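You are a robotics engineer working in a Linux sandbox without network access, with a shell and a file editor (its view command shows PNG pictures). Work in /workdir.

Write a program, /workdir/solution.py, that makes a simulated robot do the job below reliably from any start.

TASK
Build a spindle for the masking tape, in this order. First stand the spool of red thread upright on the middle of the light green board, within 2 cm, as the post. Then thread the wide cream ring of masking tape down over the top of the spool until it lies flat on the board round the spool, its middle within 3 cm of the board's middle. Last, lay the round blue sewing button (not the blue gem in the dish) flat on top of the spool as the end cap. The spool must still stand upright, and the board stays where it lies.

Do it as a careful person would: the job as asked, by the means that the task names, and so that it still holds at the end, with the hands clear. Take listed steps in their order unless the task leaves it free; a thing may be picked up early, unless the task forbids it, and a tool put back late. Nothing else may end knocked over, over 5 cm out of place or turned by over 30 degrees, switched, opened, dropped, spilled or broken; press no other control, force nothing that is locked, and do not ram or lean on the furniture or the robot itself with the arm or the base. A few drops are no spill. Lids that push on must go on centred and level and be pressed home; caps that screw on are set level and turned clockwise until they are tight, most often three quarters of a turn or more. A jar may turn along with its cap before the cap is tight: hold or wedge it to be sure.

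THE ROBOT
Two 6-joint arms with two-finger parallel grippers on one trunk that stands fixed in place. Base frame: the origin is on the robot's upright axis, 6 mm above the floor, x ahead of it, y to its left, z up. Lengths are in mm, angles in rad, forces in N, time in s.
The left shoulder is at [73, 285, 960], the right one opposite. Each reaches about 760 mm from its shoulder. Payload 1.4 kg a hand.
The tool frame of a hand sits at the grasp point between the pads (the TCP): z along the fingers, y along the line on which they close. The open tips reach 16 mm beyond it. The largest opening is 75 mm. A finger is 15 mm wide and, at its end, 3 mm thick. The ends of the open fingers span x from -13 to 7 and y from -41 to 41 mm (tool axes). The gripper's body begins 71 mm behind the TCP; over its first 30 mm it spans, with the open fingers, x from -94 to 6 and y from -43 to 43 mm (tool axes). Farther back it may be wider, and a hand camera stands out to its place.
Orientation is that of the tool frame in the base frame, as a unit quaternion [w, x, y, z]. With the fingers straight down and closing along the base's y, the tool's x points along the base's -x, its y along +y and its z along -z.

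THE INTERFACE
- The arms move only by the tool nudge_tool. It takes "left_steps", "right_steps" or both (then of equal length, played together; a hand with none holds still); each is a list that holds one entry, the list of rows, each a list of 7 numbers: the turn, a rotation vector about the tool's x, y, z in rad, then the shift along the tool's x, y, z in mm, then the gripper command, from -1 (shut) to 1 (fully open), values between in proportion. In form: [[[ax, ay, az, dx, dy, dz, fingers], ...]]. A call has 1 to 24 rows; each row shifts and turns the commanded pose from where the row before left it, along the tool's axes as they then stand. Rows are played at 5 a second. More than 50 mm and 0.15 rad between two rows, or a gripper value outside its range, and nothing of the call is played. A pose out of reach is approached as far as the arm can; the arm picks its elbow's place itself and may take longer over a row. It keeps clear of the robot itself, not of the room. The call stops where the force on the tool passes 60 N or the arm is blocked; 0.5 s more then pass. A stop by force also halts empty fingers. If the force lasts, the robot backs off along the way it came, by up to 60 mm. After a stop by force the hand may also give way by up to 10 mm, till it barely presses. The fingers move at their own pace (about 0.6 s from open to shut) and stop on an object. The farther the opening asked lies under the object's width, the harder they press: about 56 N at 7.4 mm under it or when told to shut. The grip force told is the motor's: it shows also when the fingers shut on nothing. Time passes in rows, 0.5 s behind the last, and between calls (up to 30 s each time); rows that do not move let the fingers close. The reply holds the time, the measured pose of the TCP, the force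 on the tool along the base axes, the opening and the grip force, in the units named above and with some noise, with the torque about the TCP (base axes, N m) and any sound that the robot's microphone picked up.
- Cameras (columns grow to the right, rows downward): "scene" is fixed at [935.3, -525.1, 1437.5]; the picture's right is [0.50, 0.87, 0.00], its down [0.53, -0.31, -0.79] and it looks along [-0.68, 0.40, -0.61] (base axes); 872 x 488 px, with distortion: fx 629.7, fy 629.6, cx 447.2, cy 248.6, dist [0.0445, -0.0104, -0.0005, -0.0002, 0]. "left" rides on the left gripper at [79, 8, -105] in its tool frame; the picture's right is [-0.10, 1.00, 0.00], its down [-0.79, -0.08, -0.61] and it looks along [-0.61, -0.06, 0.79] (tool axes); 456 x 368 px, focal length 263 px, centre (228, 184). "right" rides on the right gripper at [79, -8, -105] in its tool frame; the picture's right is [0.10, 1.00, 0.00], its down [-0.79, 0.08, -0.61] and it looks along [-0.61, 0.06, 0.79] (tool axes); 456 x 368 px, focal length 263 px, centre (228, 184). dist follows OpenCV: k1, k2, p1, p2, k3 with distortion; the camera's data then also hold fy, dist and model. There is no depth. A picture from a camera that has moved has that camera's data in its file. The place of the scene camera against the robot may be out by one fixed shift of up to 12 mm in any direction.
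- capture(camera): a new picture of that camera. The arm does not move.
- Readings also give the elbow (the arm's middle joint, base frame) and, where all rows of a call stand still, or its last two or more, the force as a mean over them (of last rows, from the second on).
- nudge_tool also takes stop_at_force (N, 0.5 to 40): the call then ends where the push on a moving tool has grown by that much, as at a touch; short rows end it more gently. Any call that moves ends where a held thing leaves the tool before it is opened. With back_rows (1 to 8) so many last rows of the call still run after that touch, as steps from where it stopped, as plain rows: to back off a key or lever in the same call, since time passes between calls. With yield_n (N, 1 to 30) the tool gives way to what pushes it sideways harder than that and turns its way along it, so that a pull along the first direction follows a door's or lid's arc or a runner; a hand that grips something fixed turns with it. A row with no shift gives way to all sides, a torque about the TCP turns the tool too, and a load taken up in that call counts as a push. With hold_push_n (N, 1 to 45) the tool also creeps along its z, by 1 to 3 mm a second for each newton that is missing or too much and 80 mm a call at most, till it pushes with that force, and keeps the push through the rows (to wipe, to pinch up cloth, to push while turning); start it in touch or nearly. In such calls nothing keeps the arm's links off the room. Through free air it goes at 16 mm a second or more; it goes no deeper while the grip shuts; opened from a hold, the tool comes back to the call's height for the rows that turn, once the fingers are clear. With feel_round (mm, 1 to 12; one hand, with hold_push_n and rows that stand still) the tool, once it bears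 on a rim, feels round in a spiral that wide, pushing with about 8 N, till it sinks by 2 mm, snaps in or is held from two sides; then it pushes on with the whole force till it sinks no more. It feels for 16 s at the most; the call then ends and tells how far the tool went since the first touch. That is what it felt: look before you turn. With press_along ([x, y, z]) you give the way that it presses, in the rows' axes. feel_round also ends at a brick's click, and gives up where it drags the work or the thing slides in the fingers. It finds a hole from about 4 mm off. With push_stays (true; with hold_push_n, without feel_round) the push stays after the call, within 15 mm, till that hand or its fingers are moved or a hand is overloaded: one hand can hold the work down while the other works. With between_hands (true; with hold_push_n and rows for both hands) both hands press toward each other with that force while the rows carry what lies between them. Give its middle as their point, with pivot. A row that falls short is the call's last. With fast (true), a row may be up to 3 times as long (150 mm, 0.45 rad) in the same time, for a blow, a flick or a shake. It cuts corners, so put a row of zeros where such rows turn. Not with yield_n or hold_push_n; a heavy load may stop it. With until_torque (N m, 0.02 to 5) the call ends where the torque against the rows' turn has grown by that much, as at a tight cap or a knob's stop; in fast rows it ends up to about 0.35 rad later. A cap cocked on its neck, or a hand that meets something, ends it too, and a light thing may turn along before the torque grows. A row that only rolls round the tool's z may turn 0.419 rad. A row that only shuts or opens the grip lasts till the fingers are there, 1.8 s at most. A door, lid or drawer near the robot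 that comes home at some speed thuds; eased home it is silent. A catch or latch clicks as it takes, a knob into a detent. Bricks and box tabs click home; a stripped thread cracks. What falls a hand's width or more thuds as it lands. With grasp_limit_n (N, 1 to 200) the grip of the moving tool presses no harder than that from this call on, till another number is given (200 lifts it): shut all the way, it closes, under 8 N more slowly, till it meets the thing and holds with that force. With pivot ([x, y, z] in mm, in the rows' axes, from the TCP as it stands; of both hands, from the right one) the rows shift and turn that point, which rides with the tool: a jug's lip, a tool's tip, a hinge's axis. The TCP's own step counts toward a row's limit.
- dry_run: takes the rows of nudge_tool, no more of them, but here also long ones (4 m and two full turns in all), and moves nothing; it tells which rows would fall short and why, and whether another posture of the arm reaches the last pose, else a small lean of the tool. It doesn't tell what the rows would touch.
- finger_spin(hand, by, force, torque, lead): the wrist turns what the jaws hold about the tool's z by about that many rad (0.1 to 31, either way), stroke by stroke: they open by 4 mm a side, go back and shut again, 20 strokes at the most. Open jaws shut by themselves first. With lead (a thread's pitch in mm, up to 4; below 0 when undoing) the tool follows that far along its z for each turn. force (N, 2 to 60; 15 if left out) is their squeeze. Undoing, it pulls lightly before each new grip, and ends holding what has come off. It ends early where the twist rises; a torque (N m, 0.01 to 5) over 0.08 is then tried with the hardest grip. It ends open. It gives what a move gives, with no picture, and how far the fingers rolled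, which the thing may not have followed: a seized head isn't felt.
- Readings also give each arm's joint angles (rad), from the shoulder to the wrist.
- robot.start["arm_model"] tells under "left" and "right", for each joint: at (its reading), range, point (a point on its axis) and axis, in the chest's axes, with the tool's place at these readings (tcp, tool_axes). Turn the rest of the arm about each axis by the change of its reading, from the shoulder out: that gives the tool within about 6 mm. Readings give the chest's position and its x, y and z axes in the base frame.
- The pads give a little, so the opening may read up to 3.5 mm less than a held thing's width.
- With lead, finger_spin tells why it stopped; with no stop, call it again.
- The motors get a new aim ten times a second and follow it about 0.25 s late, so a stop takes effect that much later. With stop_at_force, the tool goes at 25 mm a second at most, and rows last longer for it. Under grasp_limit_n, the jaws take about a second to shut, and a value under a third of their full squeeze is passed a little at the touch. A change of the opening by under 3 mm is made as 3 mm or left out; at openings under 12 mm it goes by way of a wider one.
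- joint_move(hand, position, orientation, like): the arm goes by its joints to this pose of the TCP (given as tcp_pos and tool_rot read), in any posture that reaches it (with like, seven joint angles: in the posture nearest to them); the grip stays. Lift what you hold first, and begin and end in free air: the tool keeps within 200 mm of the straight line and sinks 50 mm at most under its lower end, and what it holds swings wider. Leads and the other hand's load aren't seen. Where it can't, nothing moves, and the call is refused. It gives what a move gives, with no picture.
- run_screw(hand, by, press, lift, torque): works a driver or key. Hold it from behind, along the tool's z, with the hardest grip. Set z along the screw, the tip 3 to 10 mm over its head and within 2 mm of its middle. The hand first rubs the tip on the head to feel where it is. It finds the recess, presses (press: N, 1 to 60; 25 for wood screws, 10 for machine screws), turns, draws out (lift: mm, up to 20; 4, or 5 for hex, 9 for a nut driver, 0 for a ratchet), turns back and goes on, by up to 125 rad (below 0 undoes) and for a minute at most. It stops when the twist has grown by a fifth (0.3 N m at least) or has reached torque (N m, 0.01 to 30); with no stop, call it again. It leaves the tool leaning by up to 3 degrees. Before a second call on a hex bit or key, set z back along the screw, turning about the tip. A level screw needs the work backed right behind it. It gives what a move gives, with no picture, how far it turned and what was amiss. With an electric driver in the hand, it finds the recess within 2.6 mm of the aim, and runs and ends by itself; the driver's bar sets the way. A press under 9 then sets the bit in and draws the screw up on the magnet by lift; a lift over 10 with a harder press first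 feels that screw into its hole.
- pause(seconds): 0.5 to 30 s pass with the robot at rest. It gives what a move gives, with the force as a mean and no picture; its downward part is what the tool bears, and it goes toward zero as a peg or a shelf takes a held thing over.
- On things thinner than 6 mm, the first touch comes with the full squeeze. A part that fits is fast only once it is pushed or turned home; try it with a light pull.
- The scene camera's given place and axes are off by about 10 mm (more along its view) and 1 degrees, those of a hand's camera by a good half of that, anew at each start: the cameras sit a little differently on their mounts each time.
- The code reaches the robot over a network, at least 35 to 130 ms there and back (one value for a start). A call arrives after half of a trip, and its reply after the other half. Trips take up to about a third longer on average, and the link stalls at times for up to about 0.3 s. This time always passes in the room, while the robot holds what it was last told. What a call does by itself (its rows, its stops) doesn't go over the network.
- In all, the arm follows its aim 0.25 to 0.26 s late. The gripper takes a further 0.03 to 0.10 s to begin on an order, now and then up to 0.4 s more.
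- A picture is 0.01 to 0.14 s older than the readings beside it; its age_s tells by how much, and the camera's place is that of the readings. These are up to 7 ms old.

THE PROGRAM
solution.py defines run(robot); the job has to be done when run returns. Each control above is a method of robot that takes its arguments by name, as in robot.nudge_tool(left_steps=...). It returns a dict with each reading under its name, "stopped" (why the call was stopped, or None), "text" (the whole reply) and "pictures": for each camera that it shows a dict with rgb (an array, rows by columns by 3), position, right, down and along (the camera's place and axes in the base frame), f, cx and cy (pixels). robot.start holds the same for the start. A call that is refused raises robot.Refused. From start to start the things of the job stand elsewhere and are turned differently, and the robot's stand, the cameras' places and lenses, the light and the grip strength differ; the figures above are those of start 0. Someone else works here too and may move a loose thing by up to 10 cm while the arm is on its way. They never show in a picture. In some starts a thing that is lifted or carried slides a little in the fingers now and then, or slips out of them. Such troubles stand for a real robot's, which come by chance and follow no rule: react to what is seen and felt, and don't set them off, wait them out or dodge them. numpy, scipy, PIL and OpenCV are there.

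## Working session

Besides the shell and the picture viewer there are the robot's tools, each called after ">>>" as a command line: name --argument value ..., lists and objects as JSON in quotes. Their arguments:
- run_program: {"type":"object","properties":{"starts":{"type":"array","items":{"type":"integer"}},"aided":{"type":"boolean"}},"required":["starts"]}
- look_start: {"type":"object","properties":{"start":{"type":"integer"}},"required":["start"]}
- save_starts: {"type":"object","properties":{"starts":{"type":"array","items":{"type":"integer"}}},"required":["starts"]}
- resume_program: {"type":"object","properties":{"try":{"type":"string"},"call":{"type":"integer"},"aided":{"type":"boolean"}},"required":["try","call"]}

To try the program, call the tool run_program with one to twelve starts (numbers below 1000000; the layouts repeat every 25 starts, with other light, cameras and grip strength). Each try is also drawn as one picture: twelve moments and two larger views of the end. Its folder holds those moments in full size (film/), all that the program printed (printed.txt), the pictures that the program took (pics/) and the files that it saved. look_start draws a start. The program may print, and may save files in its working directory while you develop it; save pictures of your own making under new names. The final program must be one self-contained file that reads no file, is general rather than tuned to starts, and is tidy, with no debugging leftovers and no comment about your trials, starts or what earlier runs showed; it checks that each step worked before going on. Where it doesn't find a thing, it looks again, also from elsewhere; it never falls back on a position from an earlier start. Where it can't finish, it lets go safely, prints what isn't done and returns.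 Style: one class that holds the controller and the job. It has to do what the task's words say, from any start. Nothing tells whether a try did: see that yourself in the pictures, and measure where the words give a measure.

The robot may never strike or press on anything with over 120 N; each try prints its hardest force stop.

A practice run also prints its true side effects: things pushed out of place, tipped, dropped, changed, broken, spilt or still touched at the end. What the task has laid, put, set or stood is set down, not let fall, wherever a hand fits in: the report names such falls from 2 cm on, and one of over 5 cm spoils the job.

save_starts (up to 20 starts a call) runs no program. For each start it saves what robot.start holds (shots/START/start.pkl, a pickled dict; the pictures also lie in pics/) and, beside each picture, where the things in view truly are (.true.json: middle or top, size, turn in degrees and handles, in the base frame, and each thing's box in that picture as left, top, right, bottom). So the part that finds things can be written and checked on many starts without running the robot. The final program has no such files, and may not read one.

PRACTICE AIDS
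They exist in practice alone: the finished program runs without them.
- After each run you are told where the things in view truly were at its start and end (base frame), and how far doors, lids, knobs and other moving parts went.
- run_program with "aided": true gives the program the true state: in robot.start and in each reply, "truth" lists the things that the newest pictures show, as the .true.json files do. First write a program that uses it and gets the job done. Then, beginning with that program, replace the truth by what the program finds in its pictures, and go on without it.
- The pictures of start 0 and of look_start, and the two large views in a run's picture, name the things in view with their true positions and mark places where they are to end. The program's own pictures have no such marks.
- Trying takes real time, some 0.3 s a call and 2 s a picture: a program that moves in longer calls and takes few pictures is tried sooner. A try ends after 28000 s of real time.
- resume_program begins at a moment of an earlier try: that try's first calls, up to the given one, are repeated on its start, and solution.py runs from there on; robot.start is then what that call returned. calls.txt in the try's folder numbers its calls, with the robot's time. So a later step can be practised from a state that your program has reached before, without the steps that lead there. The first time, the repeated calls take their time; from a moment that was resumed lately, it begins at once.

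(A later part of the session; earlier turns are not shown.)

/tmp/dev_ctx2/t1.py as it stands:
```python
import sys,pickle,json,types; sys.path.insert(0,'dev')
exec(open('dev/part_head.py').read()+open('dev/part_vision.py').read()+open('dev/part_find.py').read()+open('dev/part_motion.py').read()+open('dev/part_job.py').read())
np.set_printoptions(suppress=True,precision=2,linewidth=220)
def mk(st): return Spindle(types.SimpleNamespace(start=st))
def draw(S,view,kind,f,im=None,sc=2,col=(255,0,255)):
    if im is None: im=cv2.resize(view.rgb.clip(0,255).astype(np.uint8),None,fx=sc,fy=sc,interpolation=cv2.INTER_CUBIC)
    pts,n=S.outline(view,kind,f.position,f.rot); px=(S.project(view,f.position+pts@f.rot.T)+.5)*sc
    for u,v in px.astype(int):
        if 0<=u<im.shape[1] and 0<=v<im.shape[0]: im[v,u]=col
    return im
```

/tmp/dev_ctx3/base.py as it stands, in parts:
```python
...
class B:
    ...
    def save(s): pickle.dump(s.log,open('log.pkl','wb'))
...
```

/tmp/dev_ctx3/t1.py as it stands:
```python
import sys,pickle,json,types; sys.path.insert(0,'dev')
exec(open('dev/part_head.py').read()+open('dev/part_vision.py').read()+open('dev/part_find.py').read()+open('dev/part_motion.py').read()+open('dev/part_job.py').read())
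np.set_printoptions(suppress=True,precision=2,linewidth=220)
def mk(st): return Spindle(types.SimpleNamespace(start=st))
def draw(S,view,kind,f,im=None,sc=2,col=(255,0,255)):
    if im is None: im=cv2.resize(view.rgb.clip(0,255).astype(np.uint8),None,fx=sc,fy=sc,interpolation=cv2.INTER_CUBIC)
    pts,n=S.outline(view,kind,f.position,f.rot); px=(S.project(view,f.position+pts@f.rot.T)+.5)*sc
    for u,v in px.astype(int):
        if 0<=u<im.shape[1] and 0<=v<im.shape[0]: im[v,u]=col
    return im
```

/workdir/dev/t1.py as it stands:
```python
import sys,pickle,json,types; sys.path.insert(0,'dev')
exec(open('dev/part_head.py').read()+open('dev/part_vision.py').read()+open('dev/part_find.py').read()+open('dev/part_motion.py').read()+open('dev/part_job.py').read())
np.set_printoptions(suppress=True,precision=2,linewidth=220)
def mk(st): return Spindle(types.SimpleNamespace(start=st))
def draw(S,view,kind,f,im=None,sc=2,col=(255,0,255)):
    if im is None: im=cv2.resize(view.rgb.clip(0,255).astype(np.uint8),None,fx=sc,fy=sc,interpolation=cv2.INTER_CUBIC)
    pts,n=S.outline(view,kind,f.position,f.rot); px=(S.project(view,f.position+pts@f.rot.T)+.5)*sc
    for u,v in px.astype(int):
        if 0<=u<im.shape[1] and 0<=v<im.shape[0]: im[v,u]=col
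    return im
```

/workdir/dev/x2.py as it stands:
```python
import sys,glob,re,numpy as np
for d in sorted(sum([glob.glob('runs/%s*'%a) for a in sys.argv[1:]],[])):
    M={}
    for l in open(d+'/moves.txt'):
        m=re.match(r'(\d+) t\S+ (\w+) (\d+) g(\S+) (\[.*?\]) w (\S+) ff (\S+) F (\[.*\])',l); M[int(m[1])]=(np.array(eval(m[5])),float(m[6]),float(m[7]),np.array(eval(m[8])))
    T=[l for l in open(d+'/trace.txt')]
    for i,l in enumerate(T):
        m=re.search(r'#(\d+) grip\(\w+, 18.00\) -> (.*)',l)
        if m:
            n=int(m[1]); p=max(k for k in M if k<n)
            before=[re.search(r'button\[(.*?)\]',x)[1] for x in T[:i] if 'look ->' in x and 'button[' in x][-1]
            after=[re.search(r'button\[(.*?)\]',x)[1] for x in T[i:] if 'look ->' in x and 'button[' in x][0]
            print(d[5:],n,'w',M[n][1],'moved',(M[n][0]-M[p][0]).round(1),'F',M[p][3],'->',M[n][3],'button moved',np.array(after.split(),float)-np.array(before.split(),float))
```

>>> run_program --starts '[1,3,4,9,12,32,33,31,34,37,28,39]' --aided true

```text
start 1: the program ran to its end; ended at 163 s after 126 calls; force stops 0; side effects: none; picture: runs/014_start1/film.png
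truly, at the start (base frame, mm): thread spool middle [601.0, -379.0, 798.0], turned -166.0 degrees; small green backdrop board middle [491.0, -23.0, 779.0], turned -93.0 degrees; masking tape middle [435.0, -271.0, 789.0], turned -38.0 degrees; button middle [531.0, 270.0, 778.0], turned -13.0 degrees
truly, at the end (base frame, mm): thread spool middle [494.0, -20.0, 802.0], turned -122.0 degrees; small green backdrop board middle [491.0, -23.0, 779.0], turned -93.0 degrees; masking tape middle [494.0, -15.0, 793.0], turned -8.0 degrees; button middle [496.0, -23.0, 825.0], turned -33.0 degrees
truly, parts that move: rubber roll turns from 0 (shut) to 360 (open) degrees: 0 at the start, 0 to 0 on the way, 0 at the end; kitchen scale tare button slides from 0 (shut) to 2 (open) mm: -0 at the start, -0 to -0 on the way, -0 at the end
The spindle is built.
calls 126 real 187

start 3: the program ran to its end; ended at 212 s after 155 calls; force stops 0; side effects: none; picture: runs/014_start3/film.png
truly, at the start (base frame, mm): thread spool middle [669.0, -220.0, 804.0], turned 30.0 degrees; small green backdrop board middle [582.0, 36.0, 784.0], turned -121.0 degrees; masking tape middle [551.0, -293.0, 795.0], turned 41.0 degrees; button middle [517.0, 297.0, 784.0], turned 70.0 degrees
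truly, at the end (base frame, mm): thread spool middle [589.0, 33.0, 808.0], turned 55.0 degrees; small green backdrop board middle [582.0, 36.0, 784.0], turned -121.0 degrees; masking tape middle [589.0, 38.0, 799.0], turned 73.0 degrees; button middle [590.0, 32.0, 831.0], turned 54.0 degrees
truly, parts that move: rubber roll turns from 0 (shut) to 360 (open) degrees: 0 at the start, 0 to 0 on the way, 0 at the end; kitchen scale tare button slides from 0 (shut) to 2 (open) mm: -0 at the start, -0 to -0 on the way, -0 at the end
The spindle is built.
calls 155 real 228

start 4: the program ran to its end; ended at 153 s after 114 calls; force stops 0; side effects: none; picture: runs/014_start4/film.png
truly, at the start (base frame, mm): thread spool middle [705.0, -81.0, 792.0], turned 138.0 degrees; small green backdrop board middle [450.0, 51.0, 773.0], turned 125.0 degrees; masking tape middle [529.0, -316.0, 783.0], turned 89.0 degrees; button middle [384.0, 384.0, 773.0], turned 158.0 degrees; spoon middle [658.0, 70.0, 780.0], turned -76.0 degrees; soaking bowl middle [705.0, 246.0, 800.0], turned -84.0 degrees
truly, at the end (base frame, mm): thread spool middle [449.0, 50.0, 796.0], turned 162.0 degrees; small green backdrop board middle [450.0, 51.0, 773.0], turned 125.0 degrees; masking tape middle [448.0, 55.0, 787.0], turned 133.0 degrees; button middle [449.0, 49.0, 820.0], turned 109.0 degrees; soaking bowl middle [705.0, 246.0, 800.0], turned -84.0 degrees
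truly, parts that move: rubber roll turns from 0 (shut) to 360 (open) degrees: 0 at the start, 0 to 0 on the way, 0 at the end; kitchen scale tare button slides from 0 (shut) to 2 (open) mm: -0 at the start, -0 to -0 on the way, -0 at the end
The spindle is built.
calls 114 real 174

start 9: the program ran to its end; ended at 431 s after 355 calls; force stops 0; side effects: none; picture: runs/014_start9/film.png
truly, at the start (base frame, mm): thread spool middle [653.0, -268.0, 803.0], turned 5.0 degrees; small green backdrop board middle [567.0, 23.0, 784.0], turned -107.0 degrees; masking tape middle [517.0, -294.0, 794.0], turned -69.0 degrees; button middle [674.0, 244.0, 783.0], turned 136.0 degrees
truly, at the end (base frame, mm): thread spool middle [565.0, 20.0, 807.0], turned 34.0 degrees; small green backdrop board middle [567.0, 23.0, 784.0], turned -107.0 degrees; masking tape middle [562.0, 24.0, 798.0], turned -37.0 degrees; button middle [756.0, 232.0, 783.0], turned -154.0 degrees
truly, parts that move: rubber roll turns from 0 (shut) to 360 (open) degrees: 0 at the start, 0 to 0 on the way, 0 at the end; kitchen scale tare button slides from 0 (shut) to 2 (open) mm: -0 at the start, -0 to -0 on the way, -0 at the end
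Trying again: the fingers missed the button
Trying again: the button needs another grip
Trying again: the fingers missed the button
Trying again: the fingers missed the button
Trying again: the fingers missed the button
Trying again: the button needs another grip
Trying again: the button is not where it was
Trying again: the button is not where it was
Trying again: the button needs another grip
Trying again: the button is not where it was
Trying again: the button is not where it was
Trying again: the button is not where it was
Trying again: the button is not where it was
Trying again: the button is not where it was
Trying again: the button is not where it was
Trying again: the button needs another grip
Trying again: the fingers missed the button
Trying again: the button needs another grip
Not done: button (the button is out of reach)
calls 355 real 392

start 12: the program ran to its end; ended at 167 s after 125 calls; force stops 0; side effects: none; picture: runs/014_start12/film.png
truly, at the start (base frame, mm): thread spool middle [640.0, -211.0, 811.0], turned 103.0 degrees; small green backdrop board middle [460.0, -8.0, 792.0], turned -102.0 degrees; masking tape middle [519.0, -430.0, 802.0], turned -89.0 degrees; button middle [490.0, 278.0, 792.0], turned 118.0 degrees
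truly, at the end (base frame, mm): thread spool middle [462.0, -9.0, 815.0], turned 130.0 degrees; small green backdrop board middle [460.0, -8.0, 792.0], turned -102.0 degrees; masking tape middle [462.0, -3.0, 806.0], turned -39.0 degrees; button middle [464.0, -10.0, 839.0], turned 96.0 degrees
truly, parts that move: rubber roll turns from 0 (shut) to 360 (open) degrees: 0 at the start, 0 to 0 on the way, 0 at the end; kitchen scale tare button slides from 0 (shut) to 2 (open) mm: -0 at the start, -0 to -0 on the way, -0 at the end
The spindle is built.
calls 125 real 185

start 32: the program ran to its end; ended at 175 s after 140 calls; force stops 0; side effects: none; picture: runs/014_start32/film.png
truly, at the start (base frame, mm): thread spool middle [632.0, -377.0, 806.0], turned -156.0 degrees; small green backdrop board middle [557.0, -24.0, 787.0], turned -96.0 degrees; masking tape middle [503.0, -264.0, 797.0], turned -1.0 degrees; button middle [573.0, 251.0, 787.0], turned -108.0 degrees
truly, at the end (base frame, mm): thread spool middle [557.0, -23.0, 810.0], turned -121.0 degrees; small green backdrop board middle [557.0, -24.0, 787.0], turned -96.0 degrees; masking tape middle [561.0, -13.0, 801.0], turned 25.0 degrees; button middle [558.0, -23.0, 834.0], turned -138.0 degrees
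truly, parts that move: rubber roll turns from 0 (shut) to 360 (open) degrees: 0 at the start, 0 to 0 on the way, 0 at the end; kitchen scale tare button slides from 0 (shut) to 2 (open) mm: -0 at the start, -0 to -0 on the way, -0 at the end
The spindle is built.
calls 140 real 188

start 33: the program ran to its end; ended at 434 s after 384 calls; force stops 0; side effects: none; picture: runs/014_start33/film.png
truly, at the start (base frame, mm): thread spool middle [618.0, -230.0, 795.0], turned -49.0 degrees; small green backdrop board middle [514.0, -8.0, 776.0], turned 94.0 degrees; masking tape middle [542.0, -402.0, 786.0], turned 58.0 degrees; button middle [403.0, 117.0, 776.0], turned -114.0 degrees; spoon middle [696.0, -51.0, 783.0], turned -86.0 degrees
truly, at the end (base frame, mm): thread spool middle [515.0, -8.0, 799.0], turned -23.0 degrees; small green backdrop board middle [515.0, -9.0, 776.0], turned 93.0 degrees; masking tape middle [517.0, 2.0, 790.0], turned 108.0 degrees; button middle [517.0, -9.0, 823.0], turned -140.0 degrees
truly, parts that move: rubber roll turns from 0 (shut) to 360 (open) degrees: 0 at the start, 0 to 0 on the way, 0 at the end; kitchen scale tare button slides from 0 (shut) to 2 (open) mm: -0 at the start, -0 to -0 on the way, -0 at the end
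Trying again: the tape is not where it was
Trying again: the fingers missed the button
Trying again: the fingers missed the button
Trying again: the fingers do not come to rest beside the button
Trying again: the fingers do not come to rest beside the button
Trying again: the fingers missed the button
Trying again: the fingers missed the button
Trying again: the button needs another grip
The spindle is built.
calls 384 real 448

start 31: the program ran to its end; ended at 586 s after 388 calls; force stops 0; side effects: none; picture: runs/014_start31/film.png
truly, at the start (base frame, mm): thread spool middle [722.0, -231.0, 804.0], turned 46.0 degrees; small green backdrop board middle [597.0, 115.0, 785.0], turned -105.0 degrees; masking tape middle [601.0, -281.0, 795.0], turned -166.0 degrees; button middle [618.0, 353.0, 785.0], turned -150.0 degrees
truly, at the end (base frame, mm): thread spool middle [630.0, -58.0, 807.0], turned 103.0 degrees; small green backdrop board middle [597.0, 115.0, 785.0], turned -105.0 degrees; masking tape middle [561.0, -364.0, 795.0], turned -163.0 degrees; button middle [618.0, 353.0, 785.0], turned -150.0 degrees
truly, parts that move: rubber roll turns from 0 (shut) to 360 (open) degrees: 0 at the start, 0 to 0 on the way, 0 at the end; kitchen scale tare button slides from 0 (shut) to 2 (open) mm: -0 at the start, -0 to -0 on the way, -0 at the end
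Trying again: the tape is not where it was
Trying again: the tape is not where it was
Trying again: the tape is not where it was
Trying again: the tape is not where it was
Trying again: the tape is not where it was
Trying again: the tape is not where it was
Trying again: the tape is not where it was
Trying again: the tape is not where it was
Trying again: the tape is not where it was
Trying again: the tape is not where it was
Trying again: something holds the right hand back
Trying again: the tape is not where it was
Trying again: the tape is not where it was
Trying again: the tape is not where it was
Trying again: the tape is not where it was
Not done: tape, button (too many attempts)
calls 388 real 569

start 34: the program ran to its end; ended at 161 s after 122 calls; force stops 0; side effects: none; picture: runs/014_start34/film.png
truly, at the start (base frame, mm): thread spool middle [653.0, -268.0, 803.0], turned 5.0 degrees; small green backdrop board middle [567.0, 23.0, 784.0], turned -107.0 degrees; masking tape middle [517.0, -294.0, 794.0], turned -69.0 degrees; button middle [674.0, 244.0, 783.0], turned 136.0 degrees
truly, at the end (base frame, mm): thread spool middle [570.0, 24.0, 807.0], turned 35.0 degrees; small green backdrop board middle [567.0, 23.0, 784.0], turned -107.0 degrees; masking tape middle [575.0, 29.0, 798.0], turned -38.0 degrees; button middle [574.0, 21.0, 830.0], turned 122.0 degrees
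truly, parts that move: rubber roll turns from 0 (shut) to 360 (open) degrees: 0 at the start, 0 to 0 on the way, 0 at the end; kitchen scale tare button slides from 0 (shut) to 2 (open) mm: -0 at the start, -0 to -0 on the way, -0 at the end
The spindle is built.
calls 122 real 177

start 37: the program ran to its end; ended at 182 s after 137 calls; force stops 0; side effects: none; picture: runs/014_start37/film.png
truly, at the start (base frame, mm): thread spool middle [640.0, -211.0, 811.0], turned 103.0 degrees; small green backdrop board middle [460.0, -8.0, 792.0], turned -102.0 degrees; masking tape middle [519.0, -430.0, 802.0], turned -89.0 degrees; button middle [490.0, 278.0, 792.0], turned 118.0 degrees
truly, at the end (base frame, mm): thread spool middle [461.0, -6.0, 815.0], turned 130.0 degrees; small green backdrop board middle [460.0, -8.0, 792.0], turned -102.0 degrees; masking tape middle [461.0, -1.0, 806.0], turned -41.0 degrees; button middle [461.0, -7.0, 839.0], turned 84.0 degrees
truly, parts that move: rubber roll turns from 0 (shut) to 360 (open) degrees: 0 at the start, 0 to 0 on the way, 0 at the end; kitchen scale tare button slides from 0 (shut) to 2 (open) mm: -0 at the start, -0 to -0 on the way, -0 at the end
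Trying again: the tape is not where it was
The spindle is built.
calls 137 real 201

start 28: the program ran to its end; ended at 211 s after 171 calls; force stops 0; side effects: none; picture: runs/014_start28/film.png
truly, at the start (base frame, mm): thread spool middle [669.0, -220.0, 804.0], turned 30.0 degrees; small green backdrop board middle [582.0, 36.0, 784.0], turned -121.0 degrees; masking tape middle [551.0, -293.0, 795.0], turned 41.0 degrees; button middle [517.0, 297.0, 784.0], turned 70.0 degrees
truly, at the end (base frame, mm): thread spool middle [583.0, 35.0, 808.0], turned 51.0 degrees; small green backdrop board middle [582.0, 36.0, 784.0], turned -121.0 degrees; masking tape middle [582.0, 40.0, 799.0], turned 73.0 degrees; button middle [584.0, 34.0, 831.0], turned 52.0 degrees
truly, parts that move: rubber roll turns from 0 (shut) to 360 (open) degrees: 0 at the start, 0 to 0 on the way, 0 at the end; kitchen scale tare button slides from 0 (shut) to 2 (open) mm: -0 at the start, -0 to -0 on the way, -0 at the end
Trying again: the button is not where it was
The spindle is built.
calls 171 real 223

start 39: the program ran to its end; ended at 406 s after 293 calls; force stops 0; side effects: thread red tipped; picture: runs/014_start39/film.png
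truly, at the start (base frame, mm): thread spool middle [717.0, -208.0, 809.0], turned 16.0 degrees; small green backdrop board middle [551.0, 56.0, 790.0], turned 101.0 degrees; masking tape middle [551.0, -229.0, 800.0], turned -108.0 degrees; button middle [496.0, 271.0, 790.0], turned 17.0 degrees
truly, at the end (base frame, mm): thread spool middle [810.0, -194.0, 806.0], turned -49.0 degrees; small green backdrop board middle [551.0, 56.0, 790.0], turned 101.0 degrees; masking tape middle [567.0, -226.0, 800.0], turned -109.0 degrees; button middle [496.0, 271.0, 790.0], turned 17.0 degrees
truly, parts that move: kitchen scale tare button slides from 0 (shut) to 2 (open) mm: -0 at the start, -0 to -0 on the way, -0 at the end; rubber roll turns from 0 (shut) to 360 (open) degrees: 0 at the start, 0 to 0 on the way, 0 at the end
Trying again: the board is not where it was
Trying again: the board is not where it was
Trying again: the board is not where it was
Trying again: the board is not where it was
Trying again: the board is not where it was
Trying again: the board is not where it was
Trying again: the spool needs another grip
Trying again: the board is not where it was
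Trying again: something holds the right hand back
Trying again: the spool is not where it was
Not done: spool, tape, button (the spool is nowhere to be seen)
calls 293 real 457
```

```bash
cd /workdir && cut -c1-190 runs/014_start39/trace.txt | grep -v "settle\|solve_err" | sed 's/^ *//' | awk 'NR<85'; grep -n "XX\|!!" runs/014_start39/trace.txt | cut -c1-150
```

```text
#1 look -> view1 spool[166.0 -264.0 -0.5] t0 tape[0.0 -285.0 -0.5] t0 button[-55.0 215.0 0.3] t0
#1 fit board -> <[573.1 45.5 806.6] tilt 0.5 s0.97/0.97> 
#1 sight(view1, button) -> <[517.8 259.1 806.4] tilt 0.0 s1.00/1.00> 
#1 sight(view1, tape) -> <[570.8 -233.4 808.8] tilt 0.0 s0.79/0.75> 
#1 sight(view1, spool) -> <[730.6 -210.5 806.4] tilt 0.0 s0.82/0.82> 
#1 t0 transfer(spool)
#1 plan(spool, [730.6 -210.5 806.4], [573.1 45.5 810.6]) -> (right, 0.84, -1.00) 
#1 t0 calibrate(right)
#3 travel(left, [300.0 300.1 974.1], R(p2.9), pace=40) -> None calls 1 err [0.135 1.361 1.259]
#4 travel(right, [431.6 -39.4 999.4], R(p25.7), pace=40) -> None calls 1 err [0.143 1.394 -2.789]
#5 look -> view5 spool[739.1 -218.5 806.1] t0 tape[573.1 -239.5 806.1] t0 button[518.1 260.5 806.9] t0
#5 fit board -> <[543.6 56.3 805.5] tilt 2.9 s0.91/0.82> 
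#6 travel(right, [520.5 -37.3 963.5], R(p20.0), pace=40) -> None calls 1 err [0.031 -2.232 0.129]
#7 look -> view7 spool[739.1 -218.5 806.1] t0 tape[573.1 -239.5 806.1] t0 button[518.1 260.5 806.9] t0
#7 fit board -> <[575.4 40.1 805.7] tilt 0.6 s0.98/0.71> 
#8 travel(right, [406.7 30.3 956.2], R(p34.3), pace=40) -> None calls 1 err [0.087 0.191 0.342]
#9 look -> view9 spool[739.1 -218.5 806.1] t0 tape[573.1 -239.5 806.1] t0 button[518.1 260.5 806.9] t0
#9 fit board -> <[575.0 47.7 808.6] tilt 0.4 s1.00/1.00> 
#10 travel(right, [453.5 -24.7 913.8], R(p40.9), pace=40) -> None calls 1 err [-0.572 -0.156 0.657]
#11 look -> view11 spool[739.1 -218.5 806.1] t0 tape[573.1 -239.5 806.1] t0 button[518.1 260.5 806.9] t0
#11 fit board -> <[570.5 43.2 806.5] tilt 0.7 s1.00/0.90> 
#12 travel(right, [517.4 18.4 917.3], R(p22.0), pace=40) -> None calls 1 err [0.071 0.150 0.986]
#13 look -> view13 spool[739.1 -218.5 806.1] t0 tape[573.1 -239.5 806.1] t0 button[518.1 260.5 806.9] t0
#13 fit board -> <[574.2 46.2 804.0] tilt 0.5 s0.97/0.68> 
#13 t19 free_hands()
#13 t19 transfer(spool)
#13 plan(spool, [730.6 -210.5 806.4], [573.1 45.5 810.6]) -> (right, 0.80, -1.00) 
#13 t19 pick(right, spool, 0.80, -1.00)
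#15 travel(right, [640.8 -222.5 920.9], R(p46.0), clearance=10, pace=30) -> None calls 1 err [-1.156 -0.191 -1.638]
#16 look -> view16 spool[739.1 -218.5 806.1] t0 tape[573.1 -239.5 806.1] t0 button[518.1 260.5 806.9] t0
#16 sight(view16, spool, [730.6 -210.5 806.4], 140, False) -> <[733.4 -218.9 806.6] tilt 0.0 s0.90/0.90> 
#17 travel(right, [693.4 -223.7 872.5], R(p46.0), clearance=10, pace=12) -> None calls 1 err [-1.423 -0.399 -0.023]
#18 look -> view18 spool[739.1 -218.5 806.1] t0 tape[573.1 -239.5 806.1] t0 button[518.1 260.5 806.9] t0
#18 sight(view18, spool, [733.4 -218.9 806.6], 140, False) -> <[730.5 -219.1 804.7] tilt 0.0 s0.93/0.93> 
#19 move(right, [704.8 -222.2 862.7], R(p46.0), tolerance=4) -> None calls 1 err [0.146 -1.397 1.024]
#20 move(right, [726.2 -219.6 835.9], R(p46.0), tolerance=2.00) -> None calls 1 err [0.136 1.464 0.470]
#21 look -> view21 spool[739.1 -218.5 806.1] t0 tape[573.1 -239.5 806.1] t0 button[518.1 260.5 806.9] t0
#21 fit spool -> <[738.4 -216.6 799.7] tilt 0.0 s0.53/0.50> 
#21 sight(view21, spool, [730.5 -219.1 804.7], 140, False) -> <[735.1 -217.2 800.1] tilt 0.0 s0.94/0.94> 
#22 move(right, [730.8 -217.7 831.3], R(p46.0), tolerance=2.00) -> None calls 1 err [0.438 -1.025 0.836]
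#23 look -> view23 spool[739.1 -218.5 806.1] t0 tape[573.1 -239.5 806.1] t0 button[518.1 260.5 806.9] t0
#23 fit spool -> <[738.2 -217.9 803.9] tilt 0.0 s0.55/0.55> 
#23 sight(view23, spool, [735.1 -217.2 800.1], 140, False) -> <[735.8 -218.4 800.6] tilt 0.0 s0.94/0.94> 
#24 grip(right, 22.00) -> 26.30 
#25 move(right, [730.8 -218.1 860.7], R(p45.9)) -> None calls 1 err [-1.9 0.1 -4.4]
#26 look -> view26 spool[736.1 -219.5 831.1] t1 tape[573.1 -239.5 806.1] t0 button[518.1 260.5 806.9] t0
#26 fit spool -> <[732.8 -217.7 828.0] tilt 3.6 s1.00/0.57> 
#26 check_held(right) -> view26 tool [17.4 -0.2 22.7] world <[732.8 -217.7 828.0] tilt 3.6> w 26.3
#26 t37 stand_spool(right)
#27 travel(right, [569.5 43.3 864.9], R(p46.0), clearance=16, pace=18) -> None calls 1 err [-0.4 -1.3 -4.5]
#28 look -> view28 spool[577.1 44.5 832.1] t1 tape[573.1 -239.5 806.1] t0 button[518.1 260.5 806.9] t0
#28 fit spool -> <[576.6 47.2 831.9] tilt 10.5 s0.99/0.61> 
#28 check_held(right) -> view28 tool [13.8 0.2 26.5] world <[576.6 47.2 831.9] tilt 10.5> w 26.3
#28 fit board -> None 
#28 true_up(view28) -> False 
XX #28 stand_spool InterruptedError('the board is not where it was')
#28 t43 free_hands()
#28 t43 put_aside(right, [735.8 -218.4 800.6])
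#29 travel(right, [727.0 -219.6 859.2], R(p44.7), clearance=16, pace=18) -> None calls 1 err [0.634 -1.610 0.322]
#30 look -> view30 spool[735.1 -220.5 835.1] t1 tape[573.1 -239.5 806.1] t0 button[518.1 260.5 806.9] t0
#30 fit spool -> <[731.4 -221.0 831.1] tilt 3.0 s1.00/0.58> 
#30 check_held(right) -> view30 tool [17.3 -0.2 22.8] world <[731.4 -221.0 831.1] tilt 3.0> w 26.3
#31 move(right, [731.4 -218.7 838.9], R(p46.0), tolerance=4) -> None calls 1 err [-2.347 1.073 -2.595]
#32 look -> view32 spool[737.1 -220.5 812.1] t0 tape[573.1 -239.5 806.1] t0 button[518.1 260.5 806.9] t0
#32 fit spool -> <[732.7 -217.4 808.0] tilt 3.8 s1.00/0.57> 
#32 check_held(right) -> view32 tool [17.7 -0.2 22.4] world <[732.7 -217.4 808.0] tilt 3.8> w 26.3
#34 move(right, [730.2 -218.8 827.8], R(p45.7), pace=4) -> None calls 1 err [1.3 0.2 4.4]
#38 lower(right, 828.82) -> None calls 5 at [737.3 -219.1 830.3] F [1.0, 0.8, -1.4] lag [0.003 0.002 -0.011 0.009 0.001 -0.000]
#40 move(right, [703.6 -221.9 868.0], R(p48.7)) -> None calls 1 err [-1.288 -0.758 -1.682]
#41 look -> view41 spool[746.1 -218.5 806.1] t0 tape[573.1 -239.5 806.1] t0 button[518.1 260.5 806.9] t0
#41 fit board -> <[573.6 45.1 807.0] tilt 0.5 s0.97/0.79> 
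#41 t60 transfer(spool)
#41 plan(spool, [735.8 -218.4 800.6], [573.3 45.4 810.6]) -> (right, 0.80, -1.00) 
#41 t60 pick(right, spool, 0.80, -1.00)
#42 move(right, [691.0 -224.1 896.6], R(p48.4), pace=15) -> None calls 1 err [0.295 -0.154 0.630]
#44 travel(right, [645.8 -229.2 915.1], R(p46.0), clearance=10, pace=30) -> None calls 1 err [-0.127 -0.434 1.155]
#45 look -> view45 spool[746.1 -218.5 806.1] t0 tape[573.1 -239.5 806.1] t0 button[518.1 260.5 806.9] t0
#45 sight(view45, spool, [735.8 -218.4 800.6], 140, False) -> <[742.9 -216.5 805.1] tilt 0.0 s0.90/0.90> 
#46 travel(right, [702.9 -221.4 871.0], R(p46.0), clearance=10, pace=12) -> None calls 1 err [-1.051 0.222 1.374]
#47 look -> view47 spool[746.1 -218.5 806.1] t0 tape[573.1 -239.5 806.1] t0 button[518.1 260.5 806.9] t0
#47 sight(view47, spool, [742.9 -216.5 805.1], 140, False) -> <[737.6 -218.2 804.5] tilt 0.0 s0.91/0.91> 
#48 move(right, [711.9 -221.3 862.6], R(p46.0), tolerance=4) -> None calls 1 err [-0.714 -0.372 -0.028]
#49 move(right, [733.4 -218.7 835.7], R(p46.0), tolerance=2.00) -> None calls 1 err [-0.424 0.047 1.169]
#50 look -> view50 spool[746.1 -218.5 806.1] t0 tape[573.1 -239.5 806.1] t0 button[518.1 260.5 806.9] t0
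64:    XX #28 stand_spool InterruptedError('the board is not where it was')
115:    XX #57 stand_spool InterruptedError('the board is not where it was')
167:    XX #86 stand_spool InterruptedError('the board is not where it was')
219:    XX #115 stand_spool InterruptedError('the board is not where it was')
272:    XX #143 stand_spool InterruptedError('the board is not where it was')
318:    XX #169 stand_spool InterruptedError('the board is not where it was')
343:    XX #186 pick InterruptedError('the spool needs another grip')
377:    XX #204 stand_spool InterruptedError('the board is not where it was')
384:        XX #215 settle InterruptedError('something holds the right hand back')
409:    XX #243 pick InterruptedError('the spool is not where it was')
489:    XX #292 search RuntimeError('the spool is nowhere to be seen')
```

```bash
cd /workdir && cut -c1-190 runs/014_start31/trace.txt | grep -v "settle\|solve_err" | sed 's/^ *//' | awk 'NR>50 && NR<125'; grep -n "XX\|!!" runs/014_start31/trace.txt | cut -c1-150
```

```text
#29 check_held(right) -> view29 tool [17.3 0.3 27.0] world <[587.1 109.4 822.8] tilt 11.8> w 26.7
#29 fit board -> <[576.4 106.5 784.0] tilt 0.2 s0.89/0.07> 
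#29 true_up(view29) -> True 
#30 move(right, [571.2 98.6 829.8], R(p50.7), tolerance=4) -> None calls 1 err [0.307 0.251 -0.369]
#31 look -> view31 spool[576.9 102.9 795.9] t1 tape[582.9 -291.1 784.9] t0 button[599.9 342.9 785.7] t0
#31 fit spool -> <[580.5 106.1 798.5] tilt 8.6 s0.99/0.64> 
#31 check_held(right) -> view31 tool [16.7 0.4 28.5] world <[580.5 106.1 798.5] tilt 8.6> w 26.7
#32 move(right, [571.5 98.9 819.1], R(p50.9), pace=4) -> None calls 1 err [-0.2 1.6 3.1]
#36 lower(right, 820.10) -> None calls 5 at [575.9 102.4 823.3] F [4.7, 3.9, 0.8] lag [0.000 -0.000 0.009 -0.007 0.001 0.000]
#38 move(right, [547.0 80.0 856.2], R(p52.9)) -> None calls 1 err [0.381 -0.167 -1.068]
#38 t56 inspect(right, (spool))
#39 move(right, [541.1 74.9 875.4], R(p52.8), pace=15) -> None calls 1 err [-1.005 -0.901 -1.856]
#40 travel(right, [512.8 64.0 884.3], R(p41.7), pace=40) -> None calls 1 err [0.9 1.0 5.3]
#41 look -> view41 spool[581.9 106.9 788.9] t0 tape[582.9 -291.1 784.9] t0 button[599.9 342.9 785.7] t0
#41 fit board -> <[578.6 101.7 787.6] tilt 0.4 s0.84/0.45> 
#41 true_up(view41) -> True 
#41 sight(view41, spool, [578.9 104.9 789.4]) -> <[583.2 111.0 790.2] tilt 0.0 s0.94/0.94> 
#41 t58 free_hands()
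#41 t58 transfer(tape)
#41 plan(tape, [591.4 -287.2 799.7], [583.2 111.0 790.2]) -> (right, 0.91, -1.00) 
#41 t58 pick(right, tape, 0.91, -1.00)
#43 travel(right, [492.8 -251.2 894.3], R(p52.0), clearance=10, pace=30) -> None calls 1 err [-0.108 -1.539 2.525]
#44 look -> view44 spool[581.9 106.9 788.9] t0 tape[582.9 -291.1 784.9] t0 button[599.9 342.9 785.7] t0
#44 fit tape -> <[588.3 -293.9 783.9] tilt 0.0 s0.55/0.48> 
#44 sight(view44, tape, [591.4 -287.2 799.7], 140, False) -> None 
XX #44 pick InterruptedError('the tape is not where it was')
#44 t64 free_hands()
#44 t64 transfer(tape)
#44 t64 search(tape)
#45 look -> view45 spool[581.9 106.9 788.9] t0 tape[582.9 -291.1 784.9] t0 button[599.9 342.9 785.7] t0
#45 sight(view45, tape) -> None 
#46 travel(right, [283.2 -314.7 983.4], R(p2.9), pace=40) -> None calls 1 err [-1.129 -0.443 1.874]
#47 look -> view47 spool[581.9 106.9 788.9] t0 tape[582.9 -291.1 784.9] t0 button[599.9 342.9 785.7] t0
#47 sight(view47, tape) -> None 
#48 travel(right, [192.4 -502.7 983.4], R(p2.9), pace=40) -> None calls 1 err [0.978 1.482 0.828]
#49 travel(left, [209.2 488.1 974.1], R(p2.9), pace=40) -> None calls 1 err [-0.5 -4.1 1.0]
#50 look -> view50 spool[581.9 106.9 788.9] t0 tape[582.9 -291.1 784.9] t0 button[599.9 342.9 785.7] t0
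#50 sight(view50, tape) -> None 
#50 t74 calibrate(right)
#51 travel(left, [300.0 300.1 974.1], R(p2.9), pace=40) -> None calls 1 err [-0.596 -0.696 -1.444]
#52 travel(right, [486.2 43.2 924.9], R(p28.0), pace=40) -> None calls 1 err [-2.4 0.5 -4.5]
#53 look -> view53 spool[581.9 106.9 788.9] t0 tape[582.9 -291.1 784.9] t0 button[599.9 342.9 785.7] t0
#53 sight(view53, tape) -> None 
#54 travel(right, [422.4 -92.3 952.6], R(p6.0), pace=40) -> None calls 1 err [-1.8 -4.7 -1.5]
#55 look -> view55 spool[581.9 106.9 788.9] t0 tape[582.9 -291.1 784.9] t0 button[599.9 342.9 785.7] t0
#55 sight(view55, tape) -> None 
#56 travel(right, [476.6 -270.7 952.6], R(p6.0), pace=40) -> None calls 1 err [0.4 -4.6 -0.6]
#57 look -> view57 spool[581.9 106.9 788.9] t0 tape[582.9 -291.1 784.9] t0 button[599.9 342.9 785.7] t0
#57 sight(view57, tape) -> <[587.1 -291.4 788.3] tilt 0.0 s0.86/0.79> 
#57 t87 free_hands()
#57 t87 transfer(tape)
#57 plan(tape, [587.1 -291.4 788.3], [583.2 111.0 790.2]) -> (right, 0.91, -1.00) 
#57 t87 pick(right, tape, 0.91, -1.00)
#59 travel(right, [488.7 -254.7 882.9], R(p52.0), clearance=10, pace=30) -> None calls 1 err [7.4 -0.2 6.4]
#60 look -> view60 spool[581.9 106.9 788.9] t0 tape[582.9 -291.1 784.9] t0 button[599.9 342.9 785.7] t0
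#60 sight(view60, tape, [587.1 -291.4 788.3], 140, False) -> <[584.8 -290.2 785.4] tilt 0.0 s0.88/0.78> 
#61 travel(right, [541.2 -247.8 836.9], R(p52.0), clearance=10, pace=12) -> None calls 1 err [0.566 -0.673 -2.843]
#62 look -> view62 spool[581.9 106.9 788.9] t0 tape[582.9 -291.1 784.9] t0 button[599.9 342.9 785.7] t0
#62 sight(view62, tape, [584.8 -290.2 785.4], 140, False) -> <[585.1 -291.3 784.5] tilt 0.0 s0.87/0.81> 
#63 move(right, [557.1 -247.2 829.8], R(p52.0), tolerance=4) -> None calls 1 err [0.410 1.014 -0.268]
#67 move(right, [580.6 -244.7 805.3], R(p52.0), tolerance=2.00) -> None calls 4 err [1.978 -0.158 0.527]
#68 look -> view68 spool[581.9 106.9 788.9] t0 tape[582.9 -291.1 784.9] t0 button[599.9 342.9 785.7] t0
#68 fit tape -> <[585.9 -291.7 785.1] tilt 0.0 s0.41/0.35> 
#68 fit tape -> <[585.9 -291.7 785.1] tilt 0.0 s0.41/0.35> 
#68 sight(view68, tape, [585.1 -291.3 784.5], 140, False) -> None 
XX #68 pick InterruptedError('the tape is not where it was')
#68 t100 free_hands()
#70 move(right, [545.8 -247.9 895.4], R(p51.7), pace=15) -> None calls 1 err [1.386 0.196 0.702]
#70 t103 transfer(tape)
#70 t103 search(tape)
#71 look -> view71 spool[581.9 106.9 788.9] t0 tape[582.9 -291.1 784.9] t0 button[599.9 342.9 785.7] t0
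#71 sight(view71, tape) -> None 
#72 travel(right, [283.2 -314.7 983.4], R(p2.9), pace=40) -> None calls 1 err [-0.535 0.510 -0.229]
#73 look -> view73 spool[581.9 106.9 788.9] t0 tape[582.9 -291.1 784.9] t0 button[599.9 342.9 785.7] t0
86:    XX #44 pick InterruptedError('the tape is not where it was')
128:    XX #68 pick InterruptedError('the tape is not where it was')
170:    XX #92 pick InterruptedError('the tape is not where it was')
212:    XX #115 pick InterruptedError('the tape is not where it was')
254:    XX #138 pick InterruptedError('the tape is not where it was')
295:    XX #164 pick InterruptedError('the tape is not where it was')
337:    XX #188 pick InterruptedError('the tape is not where it was')
379:    XX #211 pick InterruptedError('the tape is not where it was')
422:    XX #235 pick InterruptedError('the tape is not where it was')
465:    XX #258 pick InterruptedError('the tape is not where it was')
523:        XX #305 settle InterruptedError('something holds the right hand back')
556:    XX #330 pick InterruptedError('the tape is not where it was')
598:    XX #354 pick InterruptedError('the tape is not where it was')
633:    XX #374 pick InterruptedError('the tape is not where it was')
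656:    XX #386 pick InterruptedError('the tape is not where it was')
```

```bash
cd /workdir && python dev/show.py 3 runs/014_start39 26 28 32 runs/014_start31 44 45 68 50 29 62 && python -c "
from PIL import Image; im=Image.open('/tmp/m.png'); im.resize((im.width*4//3,im.height*4//3),Image.LANCZOS).save('/tmp/m.png')"
```

```text
(no output)
```

View /tmp/m.png

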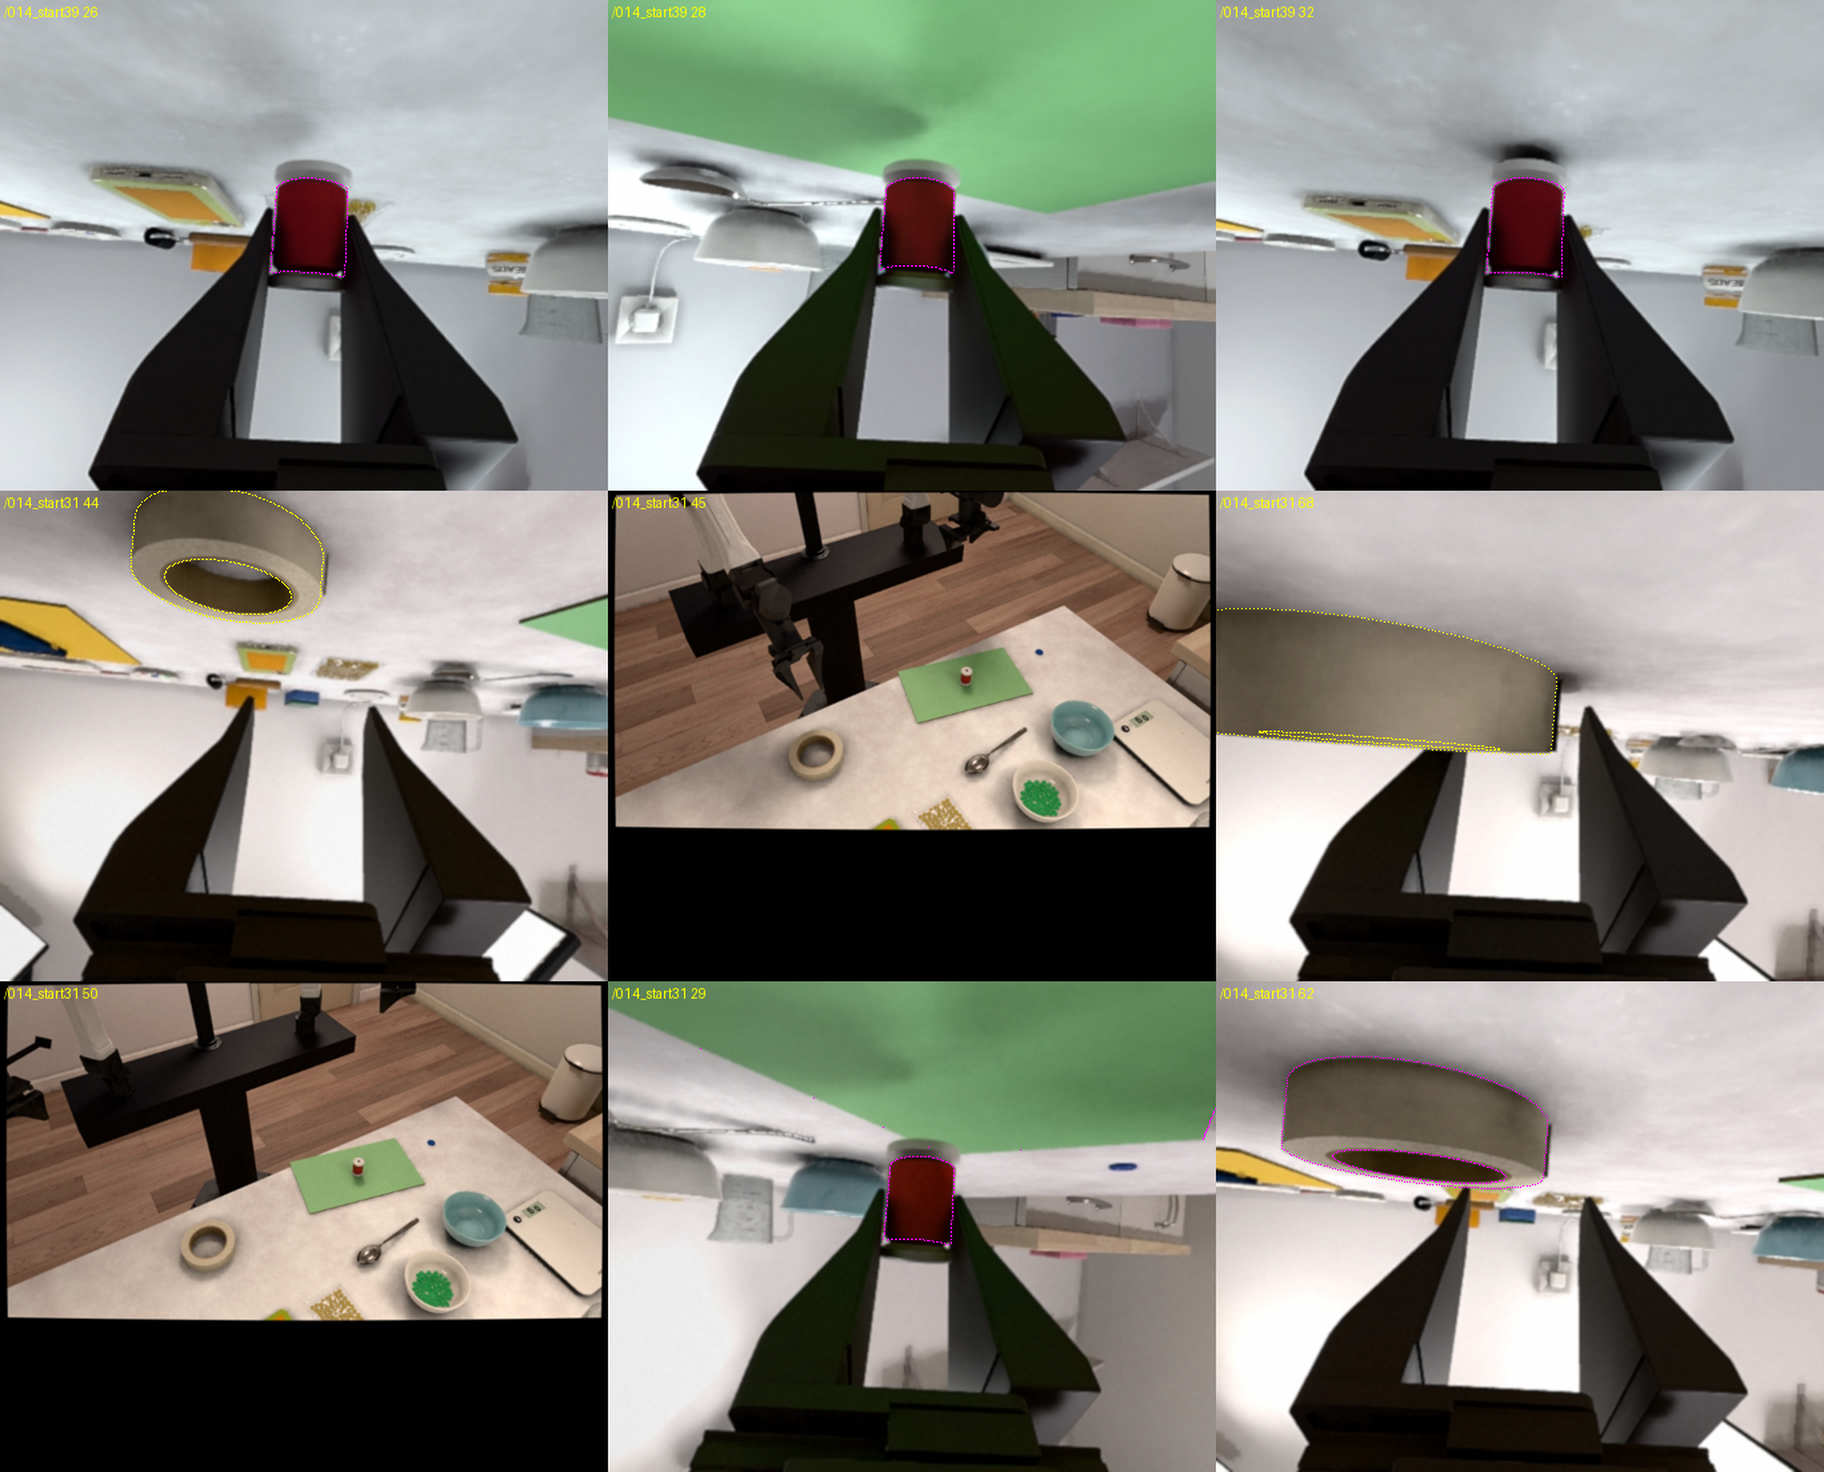

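```bash
cd /workdir && python dev/x2.py 014; cut -c1-190 runs/014_start9/trace.txt | grep -v "settle\|solve_err" | sed 's/^ *//' | awk '/pick\(left, button/{c++} c>=1 && c<=3' | sed 's/spool\[.*tape\[[^]]*\] t0//' | head -70; python dev/x1.py 014_start9 014_start33
```

```text
014_start1 110 w 20.5 moved [0.  0.  0.1] F [-0.9 -0.4 -0.1] -> [0.6 0.7 0.4] button moved [ 0.  1. 28.]
014_start12 112 w 20.8 moved [-0.7  0.   0.1] F [0.7 0.  0.6] -> [ 0.3 -0.3  0.1] button moved [ 2.  1. 28.]
014_start28 153 w 20.8 moved [0.  0.1 0. ] F [-0.4  0.4  1.8] -> [0.6 0.1 0.3] button moved [-1.  0. 29.]
014_start3 138 w 20.6 moved [1.  0.1 0.2] F [-1.  -0.3  0.5] -> [ 0.2 -0.2  0.1] button moved [ 3.  1. 30.]
014_start32 125 w 20.5 moved [0. 0. 0.] F [-2.9  0.1  0.7] -> [-1.2  0.6  0.1] button moved [ 0.  1. 27.]
014_start33 111 w 0.0 moved [-0.2  0.1 -0.1] F [ 4.3  5.1 -0.1] -> [0.4 0.6 0.4] button moved [7. 7. 0.]
014_start33 134 w 0.0 moved [1.3 2.1 2.7] F [-3.4 -2.6 -2.3] -> [ 0.  -0.6  0.3] button moved [0. 0. 0.]
014_start33 273 w 0.0 moved [1.7 1.9 0.9] F [-3.7 -3.2 -0.1] -> [2.6 4.  0.7] button moved [-9.  8.  0.]
014_start33 304 w 0.0 moved [0.9 1.2 0.2] F [-1.3 -1.8 -0.3] -> [1.9 3.  0.6] button moved [13. 17.  0.]
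014_start33 368 w 20.5 moved [0.1 0.2 0.1] F [-0.6  0.3 -0.1] -> [-0.3 -1.2  0.5] button moved [ 2. -1. 31.]
014_start34 109 w 20.7 moved [ 0.3  0.8 -0.2] F [3.9 0.2 0.7] -> [ 4.7 -1.2  0.1] button moved [ 0.  2. 30.]
014_start37 118 w 21.1 moved [ 1.5  0.  -0.1] F [-3.3 -0.9  0.2] -> [-3.5  0.2  0.4] button moved [ 0.  1. 28.]
014_start4 99 w 21.1 moved [0.1 0.  0. ] F [-0.6 -1.1  0.5] -> [-1.1 -0.8 -0.8] button moved [ 1.  2. 30.]
014_start9 104 w 0.0 moved [0.1 0.2 0.1] F [-0.8 -0.5  0.7] -> [-0.3 -0.8 -0.3] button moved [24. -3.  0.]
014_start9 133 w 0.0 moved [2.2 0.7 2.3] F [0.1 0.7 0.7] -> [-1.1  0.2  0.8] button moved [20. -1.  0.]
014_start9 158 w 0.0 moved [ 0.3 -0.1  0.2] F [-8.1  0.6  0. ] -> [-1.7  0.2  0.2] button moved [0. 0. 0.]
014_start9 184 w 0.0 moved [ 0.6  0.1 -0.2] F [-3.9  0.2 -0.3] -> [-3.  -0.3 -0.2] button moved [18. -2.  0.]
014_start9 347 w 0.0 moved [ 1.  -0.4  1.3] F [-4.2  1.2  0. ] -> [-6.2  1.   0.3] button moved [20. -6.  0.]
#89 t117 pick(left, button, 0.59, 1.00)
#91 travel(left, [612.3 232.9 925.1], R(p34.0), clearance=10, pace=30) -> None calls 1 err [-1.5 1.8 -3.2]
#92 look -> view92  button[686.0 224.7 808.7] t0
#92 sight(view92, button, [684.0 224.2 809.0], 140, False) -> <[681.6 228.0 809.9] tilt 0.0 s1.00/1.00> 
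#93 travel(left, [648.7 231.8 867.9], R(p34.0), clearance=10, pace=12) -> None calls 1 err [1.081 0.003 1.838]
#94 look -> view94  button[686.0 224.7 808.7] t0
#94 sight(view94, button, [681.6 228.0 809.9], 140, False) -> <[680.0 229.3 808.6] tilt 0.0 s1.00/1.00> 
#95 move(left, [658.2 231.8 856.1], R(p34.0), tolerance=4) -> None calls 1 err [-0.428 -0.318 1.199]
#97 move(left, [674.9 229.9 830.2], R(p34.0), tolerance=2.00) -> None calls 2 err [-0.095 -0.134 -0.001]
#98 move(left, [674.8 229.8 824.2], R(p33.8), pace=4) -> None calls 1 err [2.550 0.667 1.363]
#102 lower(left, 825.21, patience=5) -> None calls 5 at [677.4 229.2 823.7] F [-0.8, -0.5, 0.7] lag [-0.001 0.003 -0.005 0.001 0.001 -0.001]
#103 look -> view103  button[686.0 224.7 808.7] t0
#103 sight(view103, button, [680.0 229.3 807.1], 140, True) -> <[681.0 227.8 807.0] tilt 0.0 s0.97/0.97> 
#104 grip(left, 18.00) -> 0.00 
XX #104 pick InterruptedError('the fingers missed the button')
#104 t137 free_hands()
#106 move(left, [650.2 232.5 919.4], R(p35.0), pace=15) -> None calls 1 err [-4.7 0.9 -6.6]
#106 t140 transfer(button)
#106 plan(button, [681.0 227.8 807.0], [578.1 0.5 856.8]) -> (left, 0.59, 1.00) 
#106 t140 pick(left, button, 0.59, 1.00)
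#108 travel(left, [609.3 236.2 923.1], R(p34.0), clearance=10, pace=30) -> None calls 1 err [0.739 -0.945 1.660]
#109 look -> view109  button[710.0 221.7 808.7] t0
#109 sight(view109, button, [681.0 227.8 807.0], 140, False) -> <[705.6 227.2 810.2] tilt 0.0 s1.00/1.00> 
XX #109 pick InterruptedError('the button needs another grip')
#109 t143 free_hands()
#109 t143 transfer(button)
#109 plan(button, [705.6 227.2 810.2], [578.1 0.5 856.8]) -> (left, 0.70, 1.00) 
#109 t143 pick(left, button, 0.70, 1.00)
#111 travel(left, [622.8 236.6 918.2], R(p40.0), clearance=10, pace=30) -> None calls 1 err [-0.108 -1.158 -0.229]
#112 look -> view112  button[710.0 221.7 808.7] t0
#112 sight(view112, button, [705.6 227.2 810.2], 140, False) -> <[707.9 227.3 809.6] tilt 0.0 s1.00/1.00> 
#113 travel(left, [669.8 231.5 864.0], R(p40.0), clearance=10, pace=12) -> None calls 1 err [1.211 0.322 0.390]
#114 look -> view114  button[710.0 221.7 808.7] t0
#114 sight(view114, button, [707.9 227.3 809.6], 140, False) -> <[704.8 227.0 807.4] tilt 0.0 s1.00/1.00> 
#115 move(left, [679.5 229.8 852.5], R(p40.0), tolerance=4) -> None calls 1 err [1.751 -0.179 0.781]
#116 move(left, [698.6 227.7 828.5], R(p40.0), tolerance=2.00) -> None calls 1 err [1.639 0.354 0.983]
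#117 move(left, [700.3 228.0 822.5], R(p40.5), pace=4) -> None calls 1 err [5.2 -0.4 6.8]
#121 lower(left, 823.55, patience=5) -> None calls 5 at [703.2 227.8 823.2] F [0.1, -0.3, -0.7] lag [-0.001 0.002 -0.005 0.003 -0.001 -0.001]
#122 look -> view122  button[710.0 221.7 808.7] t0
#122 sight(view122, button, [704.8 227.0 807.3], 140, True) -> <[704.7 224.7 806.7] tilt 0.0 s0.97/0.97> 
#124 move(left, [695.0 225.7 827.6], R(p40.0), tolerance=2.00) -> None calls 2 err [-0.881 -0.425 -1.469]
#125 move(left, [694.1 225.2 821.6], R(p39.9), pace=4) -> None calls 1 err [1.5 -0.8 5.6]
#131 lower(left, 822.57, patience=5) -> None calls 7 at [696.2 224.8 823.1] F [0.1, 0.7, 0.7] lag [-0.001 0.001 -0.005 -0.002 -0.001 -0.001]
#132 look -> view132  button[710.0 221.7 808.7] t0
#132 sight(view132, button, [704.7 224.7 807.1], 140, True) -> <[704.8 224.4 806.6] tilt 0.0 s0.98/0.98> 
#133 grip(left, 18.00) -> 0.00 
XX #133 pick InterruptedError('the fingers missed the button')
#133 t170 free_hands()
#135 move(left, [667.3 228.0 919.4], R(p42.1), pace=15) -> None calls 1 err [0.285 -0.009 0.113]
#135 t173 transfer(button)
#135 plan(button, [704.8 224.4 806.6], [578.1 0.5 856.8]) -> (left, 0.70, 1.00) 
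```

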